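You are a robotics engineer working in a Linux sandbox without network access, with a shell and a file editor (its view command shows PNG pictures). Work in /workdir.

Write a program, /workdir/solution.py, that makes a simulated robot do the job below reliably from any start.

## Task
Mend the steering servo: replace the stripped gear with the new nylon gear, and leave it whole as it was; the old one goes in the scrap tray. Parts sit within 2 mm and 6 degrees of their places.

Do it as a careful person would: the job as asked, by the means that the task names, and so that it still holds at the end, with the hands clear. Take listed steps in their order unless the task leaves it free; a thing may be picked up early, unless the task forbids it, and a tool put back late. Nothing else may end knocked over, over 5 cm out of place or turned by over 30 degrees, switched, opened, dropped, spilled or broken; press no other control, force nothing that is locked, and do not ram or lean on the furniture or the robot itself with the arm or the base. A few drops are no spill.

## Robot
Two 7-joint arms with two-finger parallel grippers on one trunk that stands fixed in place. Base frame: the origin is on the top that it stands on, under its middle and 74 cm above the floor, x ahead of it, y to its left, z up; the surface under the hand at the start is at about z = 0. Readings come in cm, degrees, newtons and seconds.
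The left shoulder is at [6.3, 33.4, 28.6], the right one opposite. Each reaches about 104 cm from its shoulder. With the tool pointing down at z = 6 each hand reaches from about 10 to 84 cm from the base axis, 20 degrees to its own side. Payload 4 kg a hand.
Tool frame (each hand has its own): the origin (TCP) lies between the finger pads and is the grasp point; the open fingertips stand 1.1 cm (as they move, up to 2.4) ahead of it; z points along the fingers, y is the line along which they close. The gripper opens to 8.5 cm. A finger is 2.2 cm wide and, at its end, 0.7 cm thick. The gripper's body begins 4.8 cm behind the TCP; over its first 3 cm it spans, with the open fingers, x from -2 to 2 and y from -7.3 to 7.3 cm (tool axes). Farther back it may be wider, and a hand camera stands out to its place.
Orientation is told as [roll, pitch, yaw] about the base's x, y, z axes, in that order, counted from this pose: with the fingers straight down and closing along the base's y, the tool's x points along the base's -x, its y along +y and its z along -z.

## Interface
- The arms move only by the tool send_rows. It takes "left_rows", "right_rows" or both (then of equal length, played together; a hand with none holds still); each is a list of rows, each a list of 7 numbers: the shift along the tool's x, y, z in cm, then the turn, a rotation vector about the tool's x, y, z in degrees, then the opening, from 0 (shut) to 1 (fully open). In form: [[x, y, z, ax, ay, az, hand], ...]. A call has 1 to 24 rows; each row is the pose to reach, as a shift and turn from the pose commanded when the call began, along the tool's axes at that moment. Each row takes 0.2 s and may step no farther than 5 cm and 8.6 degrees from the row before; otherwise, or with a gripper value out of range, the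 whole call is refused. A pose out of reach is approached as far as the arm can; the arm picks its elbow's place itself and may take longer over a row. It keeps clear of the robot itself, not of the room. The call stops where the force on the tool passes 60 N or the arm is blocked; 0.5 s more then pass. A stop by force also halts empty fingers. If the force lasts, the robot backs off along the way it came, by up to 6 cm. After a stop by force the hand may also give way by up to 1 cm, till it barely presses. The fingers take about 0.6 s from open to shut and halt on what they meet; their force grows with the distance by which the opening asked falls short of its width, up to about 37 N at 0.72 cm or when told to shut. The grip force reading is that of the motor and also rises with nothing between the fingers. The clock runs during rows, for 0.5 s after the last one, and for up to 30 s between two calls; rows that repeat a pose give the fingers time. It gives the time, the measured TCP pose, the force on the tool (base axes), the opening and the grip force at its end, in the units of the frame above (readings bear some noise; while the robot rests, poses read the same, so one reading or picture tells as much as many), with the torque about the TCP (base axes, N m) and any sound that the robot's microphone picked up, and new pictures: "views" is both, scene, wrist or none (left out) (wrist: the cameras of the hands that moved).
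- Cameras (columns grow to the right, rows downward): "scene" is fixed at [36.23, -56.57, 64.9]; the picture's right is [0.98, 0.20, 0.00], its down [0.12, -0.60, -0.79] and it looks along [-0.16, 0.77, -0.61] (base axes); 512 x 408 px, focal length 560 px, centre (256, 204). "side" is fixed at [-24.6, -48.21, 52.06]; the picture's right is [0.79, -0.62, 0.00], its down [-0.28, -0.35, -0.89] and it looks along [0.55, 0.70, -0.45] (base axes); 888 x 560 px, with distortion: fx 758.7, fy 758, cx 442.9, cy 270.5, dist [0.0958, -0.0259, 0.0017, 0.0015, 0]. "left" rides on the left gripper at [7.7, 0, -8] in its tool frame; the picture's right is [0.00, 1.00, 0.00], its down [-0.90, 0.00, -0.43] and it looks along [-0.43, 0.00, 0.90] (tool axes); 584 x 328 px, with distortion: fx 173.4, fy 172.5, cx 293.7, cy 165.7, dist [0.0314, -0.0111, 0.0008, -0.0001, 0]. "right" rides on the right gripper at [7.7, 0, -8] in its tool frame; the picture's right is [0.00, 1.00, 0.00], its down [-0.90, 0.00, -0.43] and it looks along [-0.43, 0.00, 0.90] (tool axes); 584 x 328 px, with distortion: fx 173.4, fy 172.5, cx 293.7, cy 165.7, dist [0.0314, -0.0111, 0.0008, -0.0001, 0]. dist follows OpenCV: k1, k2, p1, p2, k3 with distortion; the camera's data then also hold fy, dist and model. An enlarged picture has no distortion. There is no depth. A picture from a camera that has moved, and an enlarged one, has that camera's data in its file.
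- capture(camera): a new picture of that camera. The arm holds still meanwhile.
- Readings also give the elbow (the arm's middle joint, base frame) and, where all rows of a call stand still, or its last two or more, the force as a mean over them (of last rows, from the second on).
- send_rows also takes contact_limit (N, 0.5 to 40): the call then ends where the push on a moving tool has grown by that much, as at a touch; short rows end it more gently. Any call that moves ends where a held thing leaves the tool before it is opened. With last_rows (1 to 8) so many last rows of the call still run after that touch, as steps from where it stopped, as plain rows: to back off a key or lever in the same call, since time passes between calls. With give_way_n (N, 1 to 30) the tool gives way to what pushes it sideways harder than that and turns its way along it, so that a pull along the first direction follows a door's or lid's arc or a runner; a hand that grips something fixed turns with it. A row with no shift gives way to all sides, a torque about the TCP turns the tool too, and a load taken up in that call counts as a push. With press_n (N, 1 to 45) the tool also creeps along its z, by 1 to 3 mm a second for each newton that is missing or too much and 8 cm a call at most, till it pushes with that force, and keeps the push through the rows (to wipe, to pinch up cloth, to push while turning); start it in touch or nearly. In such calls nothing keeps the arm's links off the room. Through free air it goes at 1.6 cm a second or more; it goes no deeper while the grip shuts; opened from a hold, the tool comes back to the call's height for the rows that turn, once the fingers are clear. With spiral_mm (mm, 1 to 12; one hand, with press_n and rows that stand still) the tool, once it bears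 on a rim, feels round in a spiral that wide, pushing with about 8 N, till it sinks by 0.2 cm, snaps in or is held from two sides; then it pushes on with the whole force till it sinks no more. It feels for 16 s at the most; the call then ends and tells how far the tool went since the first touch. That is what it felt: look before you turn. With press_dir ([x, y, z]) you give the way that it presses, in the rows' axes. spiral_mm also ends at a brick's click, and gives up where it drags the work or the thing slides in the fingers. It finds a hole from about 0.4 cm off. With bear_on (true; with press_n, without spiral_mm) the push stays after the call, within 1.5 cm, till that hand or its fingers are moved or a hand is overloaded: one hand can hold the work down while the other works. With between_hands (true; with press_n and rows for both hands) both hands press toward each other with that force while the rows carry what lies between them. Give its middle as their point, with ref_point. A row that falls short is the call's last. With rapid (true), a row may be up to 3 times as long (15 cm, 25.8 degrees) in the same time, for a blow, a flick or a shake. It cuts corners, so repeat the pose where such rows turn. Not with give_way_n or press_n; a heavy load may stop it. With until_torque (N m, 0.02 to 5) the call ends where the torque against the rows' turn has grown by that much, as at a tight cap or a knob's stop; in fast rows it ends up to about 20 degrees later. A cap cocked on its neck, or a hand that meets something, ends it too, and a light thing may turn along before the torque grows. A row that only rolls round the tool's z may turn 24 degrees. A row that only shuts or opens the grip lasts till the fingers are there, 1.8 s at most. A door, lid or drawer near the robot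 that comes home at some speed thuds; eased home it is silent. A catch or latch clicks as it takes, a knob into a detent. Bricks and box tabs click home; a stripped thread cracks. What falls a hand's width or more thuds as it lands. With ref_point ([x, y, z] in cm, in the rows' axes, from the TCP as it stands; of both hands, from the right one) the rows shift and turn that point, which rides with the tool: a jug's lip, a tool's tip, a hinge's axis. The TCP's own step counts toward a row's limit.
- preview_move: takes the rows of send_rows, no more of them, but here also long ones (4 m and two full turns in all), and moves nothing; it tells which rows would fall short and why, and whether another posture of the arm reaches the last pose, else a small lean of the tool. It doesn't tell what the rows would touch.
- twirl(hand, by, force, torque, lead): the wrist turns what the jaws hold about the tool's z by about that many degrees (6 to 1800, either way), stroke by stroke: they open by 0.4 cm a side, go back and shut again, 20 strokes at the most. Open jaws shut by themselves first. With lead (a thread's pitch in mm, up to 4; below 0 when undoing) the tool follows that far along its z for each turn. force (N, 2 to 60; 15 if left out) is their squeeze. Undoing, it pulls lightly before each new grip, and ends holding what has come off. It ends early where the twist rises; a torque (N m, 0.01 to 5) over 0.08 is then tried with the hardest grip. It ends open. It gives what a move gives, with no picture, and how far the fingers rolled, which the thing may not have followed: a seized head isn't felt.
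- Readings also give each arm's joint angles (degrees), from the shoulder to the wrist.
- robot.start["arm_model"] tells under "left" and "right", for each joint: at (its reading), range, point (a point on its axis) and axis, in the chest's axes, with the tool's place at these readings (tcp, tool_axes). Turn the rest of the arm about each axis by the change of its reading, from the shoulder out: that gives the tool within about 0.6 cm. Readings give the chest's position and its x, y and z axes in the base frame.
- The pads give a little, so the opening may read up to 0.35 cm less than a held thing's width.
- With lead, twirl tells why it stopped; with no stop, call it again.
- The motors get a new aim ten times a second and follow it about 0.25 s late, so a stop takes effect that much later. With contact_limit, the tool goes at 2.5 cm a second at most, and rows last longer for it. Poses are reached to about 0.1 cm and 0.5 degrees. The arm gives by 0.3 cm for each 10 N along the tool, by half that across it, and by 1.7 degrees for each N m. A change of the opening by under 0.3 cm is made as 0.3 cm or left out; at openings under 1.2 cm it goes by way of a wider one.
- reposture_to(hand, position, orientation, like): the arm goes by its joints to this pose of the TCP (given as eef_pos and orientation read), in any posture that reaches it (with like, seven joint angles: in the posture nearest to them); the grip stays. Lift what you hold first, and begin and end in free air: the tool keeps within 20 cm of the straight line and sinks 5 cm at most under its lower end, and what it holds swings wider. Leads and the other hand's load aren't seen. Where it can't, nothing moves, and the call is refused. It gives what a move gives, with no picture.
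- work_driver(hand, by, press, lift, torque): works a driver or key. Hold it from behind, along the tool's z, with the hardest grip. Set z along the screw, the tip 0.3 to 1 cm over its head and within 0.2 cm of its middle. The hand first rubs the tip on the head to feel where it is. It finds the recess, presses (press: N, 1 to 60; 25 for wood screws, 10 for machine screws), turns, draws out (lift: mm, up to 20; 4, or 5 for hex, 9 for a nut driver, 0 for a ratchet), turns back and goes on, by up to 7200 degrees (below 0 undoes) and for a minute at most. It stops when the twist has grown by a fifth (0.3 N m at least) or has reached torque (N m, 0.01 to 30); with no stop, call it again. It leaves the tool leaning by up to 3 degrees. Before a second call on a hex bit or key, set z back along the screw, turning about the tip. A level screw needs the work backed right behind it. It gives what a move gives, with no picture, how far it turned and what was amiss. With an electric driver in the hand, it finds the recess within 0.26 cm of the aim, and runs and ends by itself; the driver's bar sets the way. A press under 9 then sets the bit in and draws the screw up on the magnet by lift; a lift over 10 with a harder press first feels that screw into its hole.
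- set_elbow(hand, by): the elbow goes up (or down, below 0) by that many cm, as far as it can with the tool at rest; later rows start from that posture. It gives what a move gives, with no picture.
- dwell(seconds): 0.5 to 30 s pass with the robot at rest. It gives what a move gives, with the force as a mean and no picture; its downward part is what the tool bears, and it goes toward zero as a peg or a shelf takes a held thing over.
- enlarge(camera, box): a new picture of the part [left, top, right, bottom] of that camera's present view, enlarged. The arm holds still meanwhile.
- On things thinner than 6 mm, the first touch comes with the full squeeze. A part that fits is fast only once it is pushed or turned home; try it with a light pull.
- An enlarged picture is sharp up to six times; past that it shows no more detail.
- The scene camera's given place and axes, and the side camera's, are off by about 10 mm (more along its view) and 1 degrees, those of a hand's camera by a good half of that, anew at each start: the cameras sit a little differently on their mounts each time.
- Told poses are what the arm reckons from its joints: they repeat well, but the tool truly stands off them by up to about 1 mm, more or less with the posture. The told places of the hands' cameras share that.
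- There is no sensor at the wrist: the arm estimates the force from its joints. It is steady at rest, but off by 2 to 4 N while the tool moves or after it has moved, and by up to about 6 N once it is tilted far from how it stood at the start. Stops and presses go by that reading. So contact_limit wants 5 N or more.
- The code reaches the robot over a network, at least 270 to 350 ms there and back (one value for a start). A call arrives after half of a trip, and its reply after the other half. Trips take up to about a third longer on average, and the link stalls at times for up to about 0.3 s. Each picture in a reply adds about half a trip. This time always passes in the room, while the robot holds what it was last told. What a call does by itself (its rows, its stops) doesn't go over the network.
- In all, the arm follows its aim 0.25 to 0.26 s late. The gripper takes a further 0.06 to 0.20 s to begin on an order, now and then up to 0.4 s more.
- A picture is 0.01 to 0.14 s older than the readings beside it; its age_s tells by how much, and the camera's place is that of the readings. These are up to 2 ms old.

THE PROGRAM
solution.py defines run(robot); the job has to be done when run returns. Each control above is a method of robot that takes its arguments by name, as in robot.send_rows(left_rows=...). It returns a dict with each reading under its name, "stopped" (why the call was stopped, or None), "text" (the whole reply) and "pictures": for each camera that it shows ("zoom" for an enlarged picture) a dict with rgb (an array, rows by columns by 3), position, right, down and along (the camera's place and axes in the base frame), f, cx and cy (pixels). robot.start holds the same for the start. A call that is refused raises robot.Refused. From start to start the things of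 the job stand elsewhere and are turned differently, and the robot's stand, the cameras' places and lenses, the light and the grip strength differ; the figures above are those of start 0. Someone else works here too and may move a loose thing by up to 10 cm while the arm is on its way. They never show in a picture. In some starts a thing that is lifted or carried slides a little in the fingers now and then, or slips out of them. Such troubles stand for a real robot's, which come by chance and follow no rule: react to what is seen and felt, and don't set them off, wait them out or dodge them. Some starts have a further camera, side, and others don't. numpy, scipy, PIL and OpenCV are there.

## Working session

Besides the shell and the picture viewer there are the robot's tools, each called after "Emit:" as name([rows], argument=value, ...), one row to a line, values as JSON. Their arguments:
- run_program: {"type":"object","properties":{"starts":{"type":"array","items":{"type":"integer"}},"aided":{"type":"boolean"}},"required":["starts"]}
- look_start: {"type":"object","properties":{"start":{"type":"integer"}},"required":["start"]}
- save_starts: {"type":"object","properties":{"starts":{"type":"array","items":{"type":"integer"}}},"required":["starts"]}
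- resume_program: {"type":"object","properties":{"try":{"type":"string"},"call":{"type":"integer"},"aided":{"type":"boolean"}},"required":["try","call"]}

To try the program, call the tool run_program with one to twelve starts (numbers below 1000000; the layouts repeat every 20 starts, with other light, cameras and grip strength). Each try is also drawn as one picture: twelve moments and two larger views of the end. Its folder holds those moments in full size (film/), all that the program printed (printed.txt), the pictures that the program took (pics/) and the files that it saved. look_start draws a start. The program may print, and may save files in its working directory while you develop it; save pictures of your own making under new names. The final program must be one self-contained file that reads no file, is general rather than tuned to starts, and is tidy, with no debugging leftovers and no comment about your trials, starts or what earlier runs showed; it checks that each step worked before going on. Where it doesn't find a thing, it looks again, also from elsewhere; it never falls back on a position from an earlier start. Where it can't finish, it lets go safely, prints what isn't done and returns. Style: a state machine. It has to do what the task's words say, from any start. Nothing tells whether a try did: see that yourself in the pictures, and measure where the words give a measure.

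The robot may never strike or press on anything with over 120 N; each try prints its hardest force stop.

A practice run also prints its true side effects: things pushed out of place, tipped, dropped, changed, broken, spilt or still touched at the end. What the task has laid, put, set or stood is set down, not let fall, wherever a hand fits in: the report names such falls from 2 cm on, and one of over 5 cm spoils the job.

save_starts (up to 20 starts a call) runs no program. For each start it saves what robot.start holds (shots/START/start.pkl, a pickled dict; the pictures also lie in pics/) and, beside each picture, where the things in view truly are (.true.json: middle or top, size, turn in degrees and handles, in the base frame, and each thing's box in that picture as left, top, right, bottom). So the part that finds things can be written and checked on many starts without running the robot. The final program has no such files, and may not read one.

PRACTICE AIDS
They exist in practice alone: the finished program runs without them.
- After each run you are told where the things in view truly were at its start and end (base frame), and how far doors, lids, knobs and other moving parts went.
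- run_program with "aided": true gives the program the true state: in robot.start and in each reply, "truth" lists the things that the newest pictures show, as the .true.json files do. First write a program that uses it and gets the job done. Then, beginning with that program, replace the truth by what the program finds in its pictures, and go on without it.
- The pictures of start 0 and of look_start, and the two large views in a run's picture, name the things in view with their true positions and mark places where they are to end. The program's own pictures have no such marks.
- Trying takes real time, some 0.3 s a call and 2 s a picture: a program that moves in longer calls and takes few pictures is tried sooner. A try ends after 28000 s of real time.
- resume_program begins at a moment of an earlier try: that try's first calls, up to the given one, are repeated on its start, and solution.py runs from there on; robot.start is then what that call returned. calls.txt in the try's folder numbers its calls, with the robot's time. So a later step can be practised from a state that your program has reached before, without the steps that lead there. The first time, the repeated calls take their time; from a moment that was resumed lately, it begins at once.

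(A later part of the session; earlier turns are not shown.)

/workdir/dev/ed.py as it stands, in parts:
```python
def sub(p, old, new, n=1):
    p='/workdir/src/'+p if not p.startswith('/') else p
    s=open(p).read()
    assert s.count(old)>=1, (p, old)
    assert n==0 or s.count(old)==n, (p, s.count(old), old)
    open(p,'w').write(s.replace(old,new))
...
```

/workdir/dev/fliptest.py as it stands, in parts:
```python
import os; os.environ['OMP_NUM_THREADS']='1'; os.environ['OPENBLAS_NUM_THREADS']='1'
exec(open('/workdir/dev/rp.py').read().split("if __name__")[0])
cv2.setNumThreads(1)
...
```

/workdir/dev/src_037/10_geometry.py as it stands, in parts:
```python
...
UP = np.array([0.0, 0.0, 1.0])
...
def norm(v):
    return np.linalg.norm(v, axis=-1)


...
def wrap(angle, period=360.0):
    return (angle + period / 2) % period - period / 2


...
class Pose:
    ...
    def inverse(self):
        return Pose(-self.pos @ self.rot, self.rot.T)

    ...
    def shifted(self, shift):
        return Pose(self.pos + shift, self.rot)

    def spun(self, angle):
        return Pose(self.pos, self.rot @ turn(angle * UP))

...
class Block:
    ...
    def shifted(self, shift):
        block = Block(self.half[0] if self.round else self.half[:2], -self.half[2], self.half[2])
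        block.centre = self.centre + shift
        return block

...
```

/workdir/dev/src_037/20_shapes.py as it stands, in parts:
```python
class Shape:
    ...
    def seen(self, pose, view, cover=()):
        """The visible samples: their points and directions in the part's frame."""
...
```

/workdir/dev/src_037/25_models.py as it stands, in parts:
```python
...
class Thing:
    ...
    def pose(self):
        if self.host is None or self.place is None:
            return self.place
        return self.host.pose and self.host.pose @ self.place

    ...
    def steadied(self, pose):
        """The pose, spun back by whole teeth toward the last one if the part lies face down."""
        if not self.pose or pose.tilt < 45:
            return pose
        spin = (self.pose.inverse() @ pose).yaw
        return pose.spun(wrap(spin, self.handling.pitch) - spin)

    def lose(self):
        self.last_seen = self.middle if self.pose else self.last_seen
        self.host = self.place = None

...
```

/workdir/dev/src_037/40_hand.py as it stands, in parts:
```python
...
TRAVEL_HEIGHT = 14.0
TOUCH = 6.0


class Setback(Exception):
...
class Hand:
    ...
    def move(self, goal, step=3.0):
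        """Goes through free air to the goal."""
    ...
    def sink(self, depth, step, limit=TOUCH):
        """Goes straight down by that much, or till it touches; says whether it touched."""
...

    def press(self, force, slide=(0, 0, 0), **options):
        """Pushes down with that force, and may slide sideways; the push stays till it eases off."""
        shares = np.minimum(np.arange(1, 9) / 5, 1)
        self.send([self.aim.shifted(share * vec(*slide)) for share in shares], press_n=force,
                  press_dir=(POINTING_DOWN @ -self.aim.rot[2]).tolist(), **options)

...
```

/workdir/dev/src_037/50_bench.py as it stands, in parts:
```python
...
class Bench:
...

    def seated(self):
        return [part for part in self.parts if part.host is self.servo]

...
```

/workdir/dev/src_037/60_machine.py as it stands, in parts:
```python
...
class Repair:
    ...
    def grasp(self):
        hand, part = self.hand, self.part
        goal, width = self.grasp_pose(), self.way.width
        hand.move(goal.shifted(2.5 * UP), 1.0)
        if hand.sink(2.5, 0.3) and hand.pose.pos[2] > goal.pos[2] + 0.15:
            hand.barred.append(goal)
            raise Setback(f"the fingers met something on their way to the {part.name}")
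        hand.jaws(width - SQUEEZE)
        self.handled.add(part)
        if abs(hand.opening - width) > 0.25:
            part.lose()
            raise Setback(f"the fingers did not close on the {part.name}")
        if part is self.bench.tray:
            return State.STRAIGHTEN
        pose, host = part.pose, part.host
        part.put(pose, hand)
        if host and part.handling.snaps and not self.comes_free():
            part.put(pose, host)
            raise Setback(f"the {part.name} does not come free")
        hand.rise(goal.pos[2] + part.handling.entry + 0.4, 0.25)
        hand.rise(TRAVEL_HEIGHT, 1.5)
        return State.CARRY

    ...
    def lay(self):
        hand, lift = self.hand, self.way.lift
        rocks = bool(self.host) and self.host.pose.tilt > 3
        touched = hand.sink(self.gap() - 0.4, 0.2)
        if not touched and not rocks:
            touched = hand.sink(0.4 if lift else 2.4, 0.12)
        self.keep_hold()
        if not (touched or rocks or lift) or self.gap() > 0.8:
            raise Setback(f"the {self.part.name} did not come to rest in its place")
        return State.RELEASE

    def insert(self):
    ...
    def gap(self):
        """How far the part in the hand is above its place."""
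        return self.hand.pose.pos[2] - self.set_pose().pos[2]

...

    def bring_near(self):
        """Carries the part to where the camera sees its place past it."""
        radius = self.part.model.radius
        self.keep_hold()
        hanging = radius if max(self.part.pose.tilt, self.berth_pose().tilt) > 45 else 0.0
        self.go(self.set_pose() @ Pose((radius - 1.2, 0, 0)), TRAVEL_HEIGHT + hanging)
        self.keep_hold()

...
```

View /workdir/runs/036_start155/film.png

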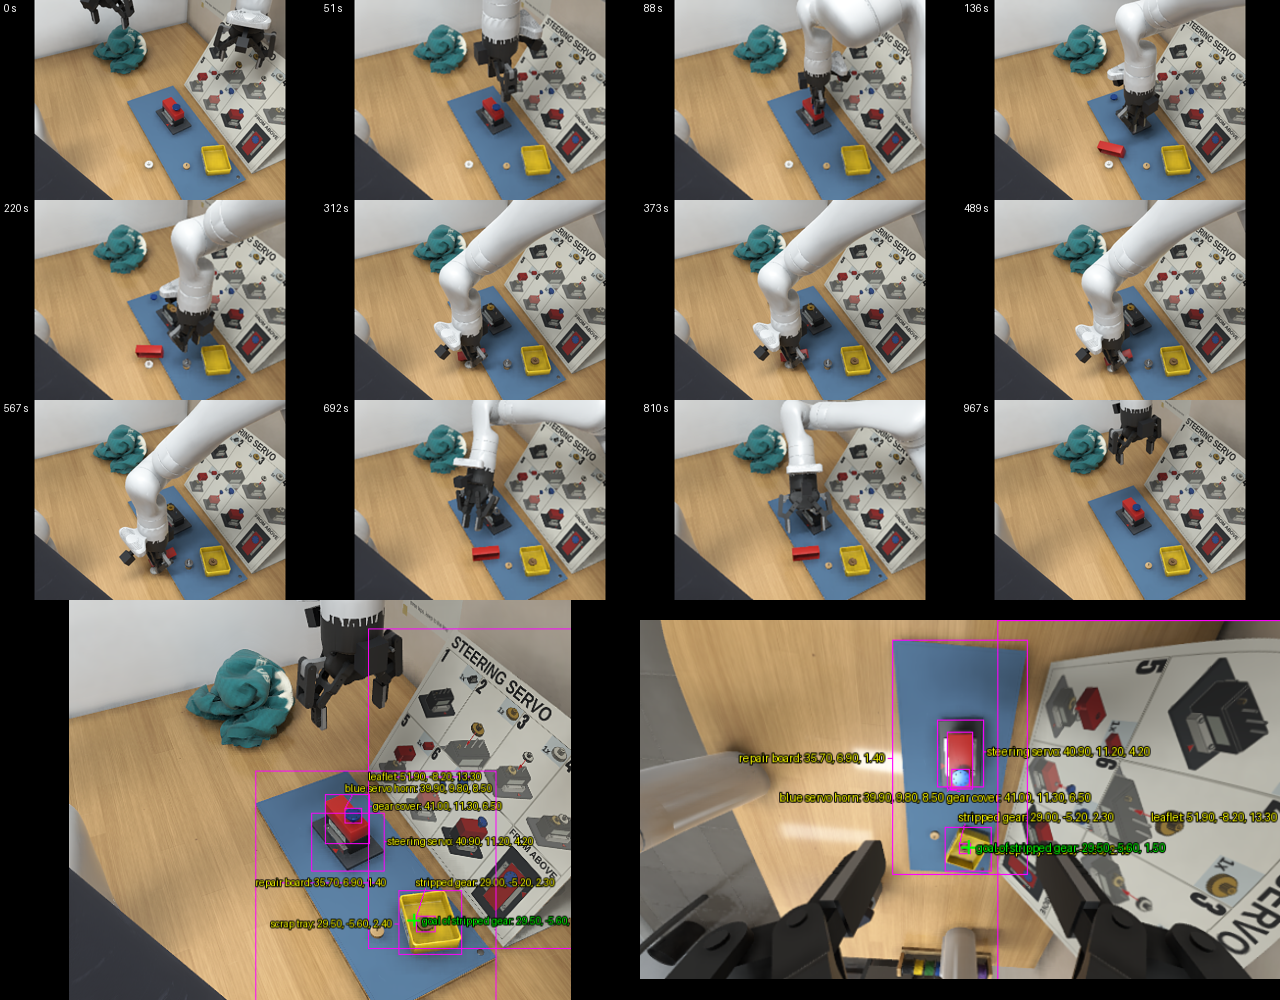

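```bash
cd /workdir && grep -n "DROP" -A52 runs/036_start154/log.txt | cut -c1-230 | sed 's/"stopped in row.*//' ; echo; grep -n "DROP" -A50 runs/036_start150/log.txt | cut -c1-230| sed 's/"stopped in row.*//'
```

```text
120:DROP ('stripped gear', 'scrap tray')
121- 226.4 CARRY right stripped gear -> scrap tray
122-CARRY: the stripped gear left the fingers
123- 226.4 RECOVER right stripped gear -> scrap tray
124-      TRUE steering servo [29.3, 2.9, 4.2] -129.0 0; brass gear [30.4, 4.2, 6.0] -129.0 0; nylon gear [11.8, 3.9, 0.8] 175.0 0; gear cover [38.0, 14.5, 2.4] -120.0 0; blue servo horn [41.9, 4.5, 1.8] -110.0 0; stripped gear [2
125- 226.4 SEARCH right stripped gear -> scrap tray
126-      L044 n=132 share 0.49 [ 23.29 -12.48   5.81] yaw -54.3 tilt 72.7 (1.9s)
127-      L045 n=62 share 0.61 [26.07 -4.94  2.54] yaw 37.9 tilt 138.1 (2.5s)
128-      leaflet [13.07  0.03]
129- 246.9 PLAN right stripped gear -> scrap tray
130-      grasp [26.   -5.42  4.  ] yaw -72.4 tilt 10.0 berth [ 24.81 -11.62   3.58] yaw -56.0 tilt 138.0 goal [ 24.48 -11.9    4.97] yaw -140.0 tilt 1.1 lift 0.0 (4.2s)
131- 246.9 APPROACH right stripped gear -> scrap tray
132-      L046 n=1 share 0.70 [26.07 -4.93  2.49] yaw 37.3 tilt 138.0 (2.1s)
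133-      L047 n=1 share 0.67 [26.06 -4.95  2.51] yaw 37.2 tilt 138.1 (1.4s)
134- 265.1 GRASP right stripped gear -> scrap tray
135-      send {'contact_limit': 6.0} at [25.98 -5.34  6.28] err [0.04 0.06 2.28] F [0.5 2.3 1. ] w 3.44 [
136-GRASP: the fingers met something on their way to the stripped gear
137- 270.2 RECOVER right stripped gear -> scrap tray
138-      TRUE steering servo [29.3, 2.9, 4.1] -129.0 0; brass gear [30.3, 4.2, 6.0] -130.0 0; nylon gear [11.8, 3.9, 0.8] 175.0 0; gear cover [38.0, 14.5, 2.3] -120.0 0; blue servo horn [41.9, 4.5, 1.7] -110.0 0; stripped gear [2
139- 275.0 PLAN right stripped gear -> scrap tray
140-      grasp [25.51 -5.36  4.18] yaw -84.7 tilt 19.5 berth [ 24.81 -11.62   3.58] yaw -71.3 tilt 138.0 goal [ 24.57 -11.82   5.24] yaw -140.0 tilt 4.2 lift 0.0 (4.8s)
141- 275.0 APPROACH right stripped gear -> scrap tray
142-      L048 n=1 share 0.71 [26.06 -4.91  2.53] yaw 26.8 tilt 137.9 (2.5s)
143-      L049 n=1 share 0.64 [26.1  -4.92  2.51] yaw 27.0 tilt 137.8 (1.5s)
144- 286.9 GRASP right stripped gear -> scrap tray
145-      send {'contact_limit': 6.0} at [25.49 -5.25  6.46] err [-0.06  0.08  2.28] F [0.8 2.  2.3] w 3.44 [
146-GRASP: the fingers met something on their way to the stripped gear
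147- 292.1 RECOVER right stripped gear -> scrap tray
148-      TRUE steering servo [29.3, 2.9, 4.1] -129.0 0; brass gear [30.3, 4.2, 6.0] -130.0 0; nylon gear [11.8, 3.9, 0.8] 175.0 0; gear cover [38.0, 14.5, 2.3] -120.0 0; blue servo horn [41.9, 4.5, 1.7] -110.0 0; stripped gear [2
149- 297.0 PLAN right stripped gear -> scrap tray
150-      grasp [25.96 -5.37  4.01] yaw 107.2 tilt 10.0 berth [ 23.99 -12.31   3.58] yaw 123.6 tilt 138.0 goal [ 24.33 -12.02   4.97] yaw -140.0 tilt 0.8 lift 0.0 (5.2s)
151- 297.0 APPROACH right stripped gear -> scrap tray
152-      L050 n=1 share 0.53 [26.06 -4.92  2.48] yaw 36.7 tilt 138.0 (3.8s)
153-      L051 n=1 share 0.52 [26.11 -4.91  2.49] yaw 45.4 tilt 138.2 (3.4s)
154- 315.5 GRASP right stripped gear -> scrap tray
155-      send {'contact_limit': 6.0} at [26.07 -5.51  6.27] err [0.01 0.01 2.28] F [-0.6  1.4  2.6] w 3.44 [
156-GRASP: the fingers met something on their way to the stripped gear
157- 322.5 RECOVER right stripped gear -> scrap tray
158-      TRUE steering servo [29.3, 2.9, 4.1] -129.0 0; brass gear [30.3, 4.2, 6.0] -130.0 0; nylon gear [11.8, 3.9, 0.8] 175.0 0; gear cover [38.0, 14.5, 2.3] -120.0 0; blue servo horn [41.9, 4.5, 1.7] -110.0 0; stripped gear [2
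159- 327.4 PLAN right stripped gear -> scrap tray
160-      grasp [25.56 -5.35  4.29] yaw 95.9 tilt 20.7 berth [ 23.99 -12.31   3.58] yaw 107.4 tilt 138.0 goal [ 24.13 -12.19   5.34] yaw -140.0 tilt 2.8 lift 0.0 (4.6s)
161- 327.4 APPROACH right stripped gear -> scrap tray
162-      L052 n=1 share 0.57 [26.07 -4.96  2.51] yaw 26.4 tilt 138.1 (1.6s)
163-      L053 n=1 share 0.55 [26.12 -4.93  2.51] yaw 24.9 tilt 138.4 (2.7s)
164- 338.3 GRASP right stripped gear -> scrap tray
165-      send {'contact_limit': 6.0} at [25.51 -5.38  4.27] err [-0.04  0.   -0.01] F [1.  1.9 1. ] w 3.44 
166- 352.6 CARRY right stripped gear -> scrap tray
167-      L054 n=60 share 0.82 [ 24.48 -11.95   1.16] yaw 128.2 tilt 0.9 (0.3s)
168-      L055 n=1 share 0.82 [ 24.47 -11.95   1.16] yaw 128.2 tilt 0.5 (0.1s)
169-      L056 n=1 share 0.54 [ 24.03 -12.28  13.33] yaw 104.9 tilt 137.9 (2.0s)
170-         stripped gear in hand: [ 0.07 -0.04 -1.8 ] yaw -96.2 tilt 134.9 [  19.6 -133.5    0. ]
171- 358.8 PLAN right stripped gear -> scrap tray
172-      grasp [ 24.18 -12.21  15.13] yaw -140.0 tilt 3.0 berth [ 24.05 -12.29   3.51] yaw 109.4 tilt 138.0 goal [ 24.11 -12.12   5.3 ] yaw -144.0 tilt 5.2 lift 0.0 (0.1s)

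84:DROP ('output gear', 'peg')
85- 168.2 CARRY right output gear -> peg
86-CARRY: the output gear left the fingers
87- 168.2 RECOVER right output gear -> peg
88-      TRUE steering servo [40.3, 17.0, 4.2] -137.0 0; brass gear [41.5, 18.2, 6.0] -137.0 0; nylon gear [16.8, -2.6, 1.9] -78.0 0; output gear [38.7, 8.9, 2.1] 175.0 115; gear cover [31.4, 9.8, 2.4] -141.0 0; blue servo horn [5
89- 168.2 SEARCH right output gear -> peg
90-      L033 n=102 share 0.22 [25.87  2.66  1.72] yaw 129.9 tilt 12.5 (1.0s)
91-      L034 n=47 share 0.61 [37.66  7.95  2.73] yaw 138.7 tilt 115.0 (2.2s)
92-      leaflet [14.24  0.  ]
93- 193.8 PLAN right stripped gear -> scrap tray
94-      grasp [40.13 16.78  8.11] yaw -137.0 tilt 0.0 berth [35.9  -0.13  1.93] yaw -120.0 tilt 0.0 goal [35.7  -0.48  4.54] yaw -120.0 tilt 0.0 lift 0.0 (1.3s)
95- 193.8 APPROACH right stripped gear -> scrap tray
96-      L035 n=1 share 0.66 [40.41 17.04  1.1 ] yaw -137.0 tilt 0.0 (0.2s)
97-      L036 n=1 share 0.67 [40.41 17.05  5.47] yaw -123.4 tilt 0.1 (0.2s)
98-         stripped gear in servo: [-0.02 -0.01  4.4 ] yaw 13.6 tilt 0.0 
99- 202.8 PLAN right stripped gear -> scrap tray
100-      grasp [40.13 16.79  8.11] yaw -137.0 tilt 0.0 berth [35.9  -0.13  1.93] yaw -106.4 tilt 0.0 goal [35.7  -0.48  4.54] yaw -120.0 tilt 0.0 lift 0.0 (1.3s)
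101- 202.8 APPROACH right stripped gear -> scrap tray
102-      L037 n=1 share 0.66 [40.41 17.03  1.1 ] yaw -137.0 tilt 0.0 (0.2s)
103-      L038 n=1 share 0.68 [40.41 17.05  5.47] yaw -123.4 tilt 0.1 (0.2s)
104-         stripped gear in servo: [-0.02 -0.01  4.4 ] yaw 13.6 tilt 0.0 
105- 207.2 GRASP right stripped gear -> scrap tray
106-      send {'contact_limit': 6.0} at [40.14 16.79  8.12] err [-0.   -0.    0.01] F [ 0.7 -1.2 -1.4] w 3.44 
107- 218.5 CARRY right stripped gear -> scrap tray
108-      L039 n=60 share 0.74 [35.81 -0.09  1.08] yaw 146.2 tilt 3.1 (0.4s)
109-      L040 n=1 share 0.63 [35.87 -0.13  1.09] yaw 146.4 tilt 0.4 (0.1s)
110-      L041 n=1 share 0.70 [35.87 -0.14 11.2 ] yaw -106.5 tilt 0.7 (0.2s)
111-         stripped gear in hand: [-0.38  0.05 -2.71] yaw 13.5 tilt 0.8 [ 0.74  0.22 -0.  ]
112- 220.9 ALIGN right stripped gear -> scrap tray
113-      L042 n=1 share 0.71 [35.88 -0.11  4.87] yaw -106.4 tilt 0.1 (0.2s)
114-         stripped gear in hand: [-0.37  0.06 -2.71] yaw 13.5 tilt 0.8 [ 0.79  0.13 -0.  ]
115- 226.7 LAY right stripped gear -> scrap tray
116-      send {'contact_limit': 6.0} at [35.62 -0.43  5.  ] err [-0.06  0.01 -0.02] F [ 1.   0.1 -2.1] w 2.28 
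117-      send {'contact_limit': 6.0} at [35.69 -0.38  4.15] err [0.01 0.06 1.53] F [ 0.8 -0.5  0.7] w 2.28 [
118- 233.0 RELEASE right stripped gear -> scrap tray
119-      L043 n=60 share 0.75 [35.98 -0.13  1.  ] yaw 147.0 tilt 5.0 (0.3s)
120-      L044 n=1 share 0.66 [35.95 -0.05  1.11] yaw 145.9 tilt 0.4 (0.1s)
121-      L045 n=1 share 0.73 [35.82 -0.15  1.49] yaw -106.5 tilt 0.1 (0.2s)
122-         stripped gear in scrap tray: [0.05 0.15 0.39] yaw 107.6 tilt 0.3 
123- 238.1 PLAN right nylon gear -> servo
124-      grasp [16.75 -2.99  3.71] yaw -107.6 tilt 0.0 berth [40.41 17.03  5.5 ] yaw -33.4 tilt 0.0 goal [40.12 16.76  8.11] yaw -137.0 tilt 0.0 lift 0.0 (0.9s)
125- 238.1 APPROACH right nylon gear -> servo
126-      L046 n=1 share 0.93 [16.87 -2.6   1.09] yaw -3.9 tilt 0.1 (0.2s)
127-      L047 n=1 share 0.91 [16.87 -2.57  1.08] yaw -4.0 tilt 0.1 (0.2s)
128- 246.1 GRASP right nylon gear -> servo
129-      send {'contact_limit': 6.0} at [16.79 -2.96  3.71] err [ 0.04 -0.   -0.  ] F [-0.4 -0.2  0. ] w 3.44 
130- 257.0 CARRY right nylon gear -> servo
131-      L048 n=1 share 0.70 [40.45 17.05  1.1 ] yaw -137.1 tilt 0.0 (0.2s)
132-      L049 n=1 share 0.82 [40.62 16.9  11.7 ] yaw -32.6 tilt 15.1 (1.6s)
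133-         nylon gear in hand: [-0.4   0.19 -2.35] yaw 104.4 tilt 15.2 [15.17  0.19 -0.  ]
134- 260.2 PLAN right nylon gear -> servo
```

```bash
cd /workdir && grep -c "fingers met something" runs/0[23]*/log.txt | grep -v ":0"; grep -h "fingers met something" -B1 runs/0[23]*/log.txt | grep send | cut -c1-190; sed -n 135p runs/036_start154/log.txt; grep -n "fingers met" -B12 -A25 runs/036_start150/log.txt | cut -c1-200 | sed 's/"stopped in row.*//'
```

```text
runs/024_start122/log.txt:25
runs/026_start123/log.txt:1
runs/031_start147/log.txt:4
runs/035_start143/log.txt:2
runs/036_start150/log.txt:1
runs/036_start154/log.txt:3
      send {'contact_limit': 6.0} at [18.85 12.59  4.06] err [-0.02  0.02  2.21] F [-0.5  1.1  2.5] w 3.44 ["stopped in row 4 (right hand): the force on the tool changed by as much as was as
      send {'contact_limit': 6.0} at [18.87 12.57  4.05] err [0.   0.   2.18] F [0.2 1.8 1. ] w 3.44 ["stopped in row 4 (right hand): the force on the tool changed by as much as was asked; t
      send {'contact_limit': 6.0} at [18.91 12.59  3.98] err [0.01 0.03 2.15] F [-0.5  3.2  1.5] w 3.44 ["stopped in row 4 (right hand): the force on the tool changed by as much as was asked
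      send {'contact_limit': 6.0} at [18.87 12.58  4.09] err [-0.02 -0.    2.24] F [-0.4  2.7  0.2] w 3.44 ["stopped in row 3 (right hand): the force on the tool changed by as much as was as
      send {'contact_limit': 6.0} at [18.88 12.58  3.95] err [-0.02  0.02  2.08] F [-1.3  1.9  3. ] w 3.44 ["stopped in row 4 (right hand): the force on the tool changed by as much as was as
      send {'contact_limit': 6.0} at [18.91 12.59  4.02] err [0.02 0.03 2.19] F [-0.2  2.5  0.8] w 3.44 ["stopped in row 4 (right hand): the force on the tool changed by as much as was asked
      send {'contact_limit': 6.0} at [18.9  12.59  4.05] err [0.   0.02 2.19] F [0.3 1.  2.9] w 3.44 ["stopped in row 4 (right hand): the force on the tool changed by as much as was asked; t
      send {'contact_limit': 6.0} at [18.92 12.56  4.09] err [ 0.01 -0.01  2.23] F [1.5 2.4 1.8] w 3.44 ["stopped in row 3 (right hand): the force on the tool changed by as much as was asked
      send {'contact_limit': 6.0} at [18.89 12.62  3.95] err [0.03 0.04 2.09] F [0.3 3.5 3.6] w 3.44 ["stopped in row 4 (right hand): the force on the tool changed by as much as was asked; t
      send {'contact_limit': 6.0} at [18.87 12.53  4.07] err [ 0.   -0.03  2.24] F [-0.2  3.2  1. ] w 3.44 ["stopped in row 3 (right hand): the force on the tool changed by as much as was as
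      send {'contact_limit': 6.0} at [18.94 12.63  4.  ] err [0.06 0.03 2.16] F [1.7 2.5 2.1] w 3.44 ["stopped in row 4 (right hand): the force on the tool changed by as much as was asked; t
      send {'contact_limit': 6.0} at [18.87 12.63  4.05] err [-0.03  0.05  2.23] F [0.2 1.7 2.1] w 3.44 ["stopped in row 3 (right hand): the force on the tool changed by as much as was asked
      send {'contact_limit': 6.0} at [18.88 12.64  3.98] err [-0.01  0.05  2.13] F [-0.2  2.   2.1] w 3.44 ["stopped in row 4 (right hand): the force on the tool changed by as much as was as
      send {'contact_limit': 6.0} at [18.88 12.59  4.  ] err [-0.01  0.02  2.13] F [-1.8  2.5  3.1] w 3.44 ["stopped in row 4 (right hand): the force on the tool changed by as much as was as
      send {'contact_limit': 6.0} at [19.   12.58  3.98] err [0.07 0.02 2.12] F [0.3 2.2 1.8] w 3.44 ["stopped in row 4 (right hand): the force on the tool changed by as much as was asked; t
      send {'contact_limit': 6.0} at [18.83 12.63  3.98] err [-0.05  0.05  2.11] F [1.1 1.9 2.7] w 3.44 ["stopped in row 4 (right hand): the force on the tool changed by as much as was asked
      send {'contact_limit': 6.0} at [18.87 12.58  4.03] err [-0.01  0.    2.16] F [0.8 2.1 1.7] w 3.44 ["stopped in row 4 (right hand): the force on the tool changed by as much as was asked
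      send {'contact_limit': 6.0} at [18.88 12.59  4.01] err [-0.01  0.01  2.16] F [0.1 2.8 2.5] w 3.44 ["stopped in row 4 (right hand): the force on the tool changed by as much as was asked
      send {'contact_limit': 6.0} at [18.86 12.64  4.07] err [-0.04  0.05  2.23] F [0.3 3.1 2.4] w 3.44 ["stopped in row 3 (right hand): the force on the tool changed by as much as was asked
      send {'contact_limit': 6.0} at [18.89 12.6   3.94] err [0.02 0.02 2.07] F [0.2 3.8 2.2] w 3.44 ["stopped in row 4 (right hand): the force on the tool changed by as much as was asked; t
      send {'contact_limit': 6.0} at [18.87 12.6   3.99] err [-0.01  0.03  2.12] F [0.1 3.9 3.4] w 3.44 ["stopped in row 4 (right hand): the force on the tool changed by as much as was asked
      send {'contact_limit': 6.0} at [18.9  12.58  4.04] err [0.01 0.01 2.2 ] F [0.1 3.3 2.6] w 3.44 ["stopped in row 4 (right hand): the force on the tool changed by as much as was asked; t
      send {'contact_limit': 6.0} at [18.86 12.59  4.  ] err [-0.04  0.01  2.14] F [0.2 2.7 1.2] w 3.44 ["stopped in row 3 (right hand): the force on the tool changed by as much as was asked
      send {'contact_limit': 6.0} at [18.93 12.6   3.99] err [0.02 0.03 2.14] F [-0.3  1.4  1.7] w 3.44 ["stopped in row 4 (right hand): the force on the tool changed by as much as was asked
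      send {'contact_limit': 6.0} at [18.91 12.56  4.08] err [0.03 0.   2.22] F [-0.2  2.7  1.9] w 3.44 ["stopped in row 4 (right hand): the force on the tool changed by as much as was asked
      send {'contact_limit': 6.0} at [25.48  2.52  4.21] err [ 0.03 -0.    0.27] F [ 2.  -2.2  2. ] w 3.43 ["stopped in row 9 (right hand): the force on the tool changed by as much as was as
      send {'contact_limit': 6.0} at [28.62  4.4   5.91] err [0.03 0.07 1.72] F [ 1.1 -2.2  4.3] w 3.36 ["stopped in row 5 (right hand): the force on the tool changed by as much as was asked
      send {'contact_limit': 6.0} at [27.8   3.73  6.03] err [-0.07 -0.06  1.85] F [-0.3 -3.1  3. ] w 3.36 ["stopped in row 4 (right hand): the force on the tool changed by as much as was as
      send {'contact_limit': 6.0} at [28.24  3.99  5.78] err [0.18 0.04 1.49] F [ 0.4 -2.1  2.5] w 3.36 ["stopped in row 6 (right hand): the force on the tool changed by as much as was asked
      send {'contact_limit': 6.0} at [27.94  3.83  5.63] err [ 0.   -0.01  1.35] F [ 0.4 -3.1  2.9] w 3.36 ["stopped in row 6 (right hand): the force on the tool changed by as much as was as
      send {'contact_limit': 6.0} at [31.97  2.37  5.87] err [0.01 0.01 1.75] F [-0.8 -1.1  3.8] w 3.43 ["stopped in row 4 (right hand): the force on the tool changed by as much as was asked
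      send {'contact_limit': 6.0} at [31.48  2.23  5.52] err [0.01 0.05 1.5 ] F [-2.3 -0.8  0.4] w 3.43 ["stopped in row 6 (right hand): the force on the tool changed by as much as was asked
      send {'contact_limit': 6.0} at [39.12  9.17  4.69] err [0.09 0.07 0.62] F [-1.5 -0.3  1.1] w 3.44 ["stopped in row 9 (right hand): the force on the tool changed by as much as was asked
      send {'contact_limit': 6.0} at [25.98 -5.34  6.28] err [0.04 0.06 2.28] F [0.5 2.3 1. ] w 3.44 ["stopped in row 3 (right hand): the force on the tool changed by as much as was asked; t
      send {'contact_limit': 6.0} at [25.49 -5.25  6.46] err [-0.06  0.08  2.28] F [0.8 2.  2.3] w 3.44 ["stopped in row 4 (right hand): the force on the tool changed by as much as was asked
      send {'contact_limit': 6.0} at [26.07 -5.51  6.27] err [0.01 0.01 2.28] F [-0.6  1.4  2.6] w 3.44 ["stopped in row 3 (right hand): the force on the tool changed by as much as was asked
      send {'contact_limit': 6.0} at [25.98 -5.34  6.28] err [0.04 0.06 2.28] F [0.5 2.3 1. ] w 3.44 ["stopped in row 3 (right hand): the force on the tool changed by as much as was asked; the commanded pose now lies on the row's line, as far along as the tool got"]
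151-         nylon gear in servo: [-0.02 -0.05  4.4 ] yaw 100.2 tilt 0.0 
152- 278.6 PLAN right output gear -> servo
153-      grasp [38.93  8.99  4.08] yaw -140.5 tilt 14.0 berth [41.95  5.93  1.59] yaw 139.2 tilt 57.0 goal [41.81  5.82  3.58] yaw -140.0 tilt 44.0 lift 0.3 (18.8s)
154- 278.6 APPROACH right output gear -> None
155-      L056 n=1 share 0.64 [37.74  7.98  2.77] yaw 134.2 tilt 115.3 (2.3s)
156- 301.0 PLAN right output gear -> servo
157-      grasp [39.01  9.04  4.08] yaw -140.0 tilt 14.0 berth [41.95  5.93  1.59] yaw 144.2 tilt 57.0 goal [41.81  5.81  3.57] yaw -140.0 tilt 44.3 lift 0.3 (19.6s)
158- 301.0 APPROACH right output gear -> None
159-      L057 n=1 share 0.61 [37.8   8.06  3.01] yaw 144.5 tilt 116.8 (2.0s)
160-      L058 n=1 share 0.60 [37.74  8.    2.79] yaw 144.1 tilt 116.3 (2.5s)
161- 328.9 GRASP right output gear -> None
162-      send {'contact_limit': 6.0} at [39.12  9.17  4.69] err [0.09 0.07 0.62] F [-1.5 -0.3  1.1] w 3.44 [
163:GRASP: the fingers met something on their way to the output gear
164- 336.1 RECOVER right output gear -> None
165-      TRUE steering servo [40.3, 17.0, 4.1] -137.0 0; brass gear [41.5, 18.1, 6.0] -137.0 0; nylon gear [40.3, 17.0, 6.3] -111.0 0; output gear [38.7, 8.9, 2.1] 175.0 115; gear cover [31.4, 9.8, 2
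166- 341.3 PLAN right output gear -> servo
167-      grasp [39.13  8.53  4.29] yaw -143.3 tilt 30.8 berth [41.71  6.33  1.59] yaw 108.9 tilt 57.0 goal [41.18  6.14  3.48] yaw -160.0 tilt 32.1 lift 0.9 (18.0s)
168- 341.3 APPROACH right output gear -> None
169-      L059 n=1 share 0.61 [37.72  8.    2.78] yaw 151.4 tilt 116.0 (2.3s)
170-      L060 n=1 share 0.69 [37.72  7.96  2.77] yaw 147.3 tilt 115.4 (2.5s)
171- 365.7 PLAN right output gear -> servo
172-      grasp [39.16  8.5   4.29] yaw -142.8 tilt 30.9 berth [41.71  6.33  1.59] yaw 101.9 tilt 57.0 goal [41.21  6.15  3.51] yaw -160.0 tilt 31.1 lift 0.9 (15.8s)
173- 365.7 APPROACH right output gear -> None
174-      L061 n=1 share 0.61 [37.68  7.98  2.8 ] yaw 139.0 tilt 116.2 (2.1s)
175-      L062 n=1 share 0.69 [37.75  7.97  2.77] yaw 137.4 tilt 115.4 (2.4s)
176- 391.7 GRASP right output gear -> None
177-      send {'contact_limit': 6.0} at [39.19  8.52  4.27] err [-0.03  0.01 -0.02] F [-0.9 -1.  -0.9] w 3.44 
178- 405.3 CARRY right output gear -> None
179-      L063 n=1 share 0.75 [41.84  6.5  12.97] yaw 101.6 tilt 56.6 (2.3s)
180-         output gear in hand: [ 0.56 -0.03 -2.25] yaw -99.0 tilt 87.7 [ -0.33 -87.74   0.  ]
181- 409.6 ALIGN right output gear -> None
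182-      L064 n=1 share 0.76 [41.71  6.33  4.57] yaw 101.6 tilt 56.6 (2.3s)
183-         output gear in hand: [ 0.57 -0.04 -2.26] yaw -98.9 tilt 87.6 [ -0.26 -87.55   0.  ]
184- 419.0 LAY right output gear -> None
185-      send {'contact_limit': 6.0} at [41.12  6.09  5.12] err [ 0.01  0.04 -0.04] F [ 2.9 -1.6  1. ] w 2.24 
186-      send {'contact_limit': 6.0} at [41.13  6.06  4.74] err [ 0.02  0.01 -0.02] F [ 1.9 -1.1  1.3] w 2.24 
187- 423.1 RELEASE right output gear -> None
188-      L065 n=1 share 0.20 [44.74  7.23  1.57] yaw -84.8 tilt 58.2 (0.6s)
```

```bash
cd /workdir && python - <<'E'
import sys
sys.path.insert(0,'/workdir/dev')
from ed import *
sub('25_models.py', '''        """The pose, spun back by whole teeth toward the last one if the part lies face down."""
        if not self.pose or pose.tilt < 45:
            return pose
        spin = (self.pose.inverse() @ pose).yaw
        return pose.spun(wrap(spin, self.handling.pitch) - spin)
''', '''        """The pose, with its last spin if the part is round and its face is not to be seen."""
        if self.pose and self.model.round and pose.tilt > 45:
            return pose.spun(-(self.pose.inverse() @ pose).yaw)
        return pose
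''')
sub('40_hand.py', '''TOUCH = 6.0
''', '''TOUCH = 6.0
FIRM_TOUCH = 10.0
''')
sub('40_hand.py', '''    def press(self, force''', '''    def descend(self, depth, step):
        """Sinks through what should be free air; says whether it touched.

        The force reading may jump as the arm starts to move, so an early touch is tried again.
        """
        start = self.aim.pos[2]
        touched = self.sink(depth, step)
        gone = start - self.aim.pos[2]
        return self.sink(depth - gone, step, FIRM_TOUCH) if touched and gone < 0.6 else touched

    def press(self, force''')
sub('60_machine.py', '''        hand.move(goal.shifted(2.5 * UP), 1.0)
        if hand.sink(2.5, 0.3) and hand.pose.pos[2] > goal.pos[2] + 0.15:
            hand.barred.append(goal)
            raise''', '''        if not self.gets_down_to(goal):
            hand.barred.append(goal)
            self.bench.doubt(goal.pos)
            raise''')
sub('60_machine.py', '''        touched = hand.sink(self.gap() - 0.4, 0.2)
''', '''        touched = hand.descend(self.gap() - 0.4, 0.2)
''')
sub('60_machine.py', '''    def bring_near(self):
''', '''    def gets_down_to(self, goal):
        """Lowers the open fingers to the goal; says whether nothing was in their way."""
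        try:
            self.hand.move(goal.shifted(2.5 * UP), 1.0)
        except Shortfall:
            return False
        return not self.hand.descend(2.5, 0.3) or self.hand.pose.pos[2] < goal.pos[2] + 0.15

    def bring_near(self):
''')
sub('50_bench.py', '''    def seated(self):
''', '''    def doubt(self, point):
        """Forgets the places of the loose parts near the point."""
        for part in self.parts:
            if part.place and not part.host and norm(part.middle - point) < part.model.radius + 6:
                part.lose()

    def seated(self):
''')
E
awk 'length>100' src/*.py; grep -n "def spun" -A4 src/10_geometry.py; grep -n "def yaw" -A6 src/10_geometry.py; grep -n "def differ" -A6 src/10_geometry.py; ./build.sh drop
```

```text
79:    def spun(self, angle):
80-        return Pose(self.pos, self.rot @ turn(angle * UP))
81-
82-    def swung(self, rotation_vector, pivot):
83-        rot = turn(rotation_vector)
102:    def yaw(self):
103-        return bearing((turn(-self.lean) @ self.rot)[:, 0])
104-
105-    @property
106-    def upright(self):
107-        return Pose.of(self.pos, self.yaw)
108-
110:def differ(pose, other, distance=0.4, angle=4.0):
111-    return norm(pose.pos - other.pos) > distance or pose.angle_to(other) > angle
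112-
113-
114-def nudged(pose, change):
115-    return Pose(pose.pos + change[:3], turn(change[3:]) @ pose.rot)
116-
2108 solution.py
```

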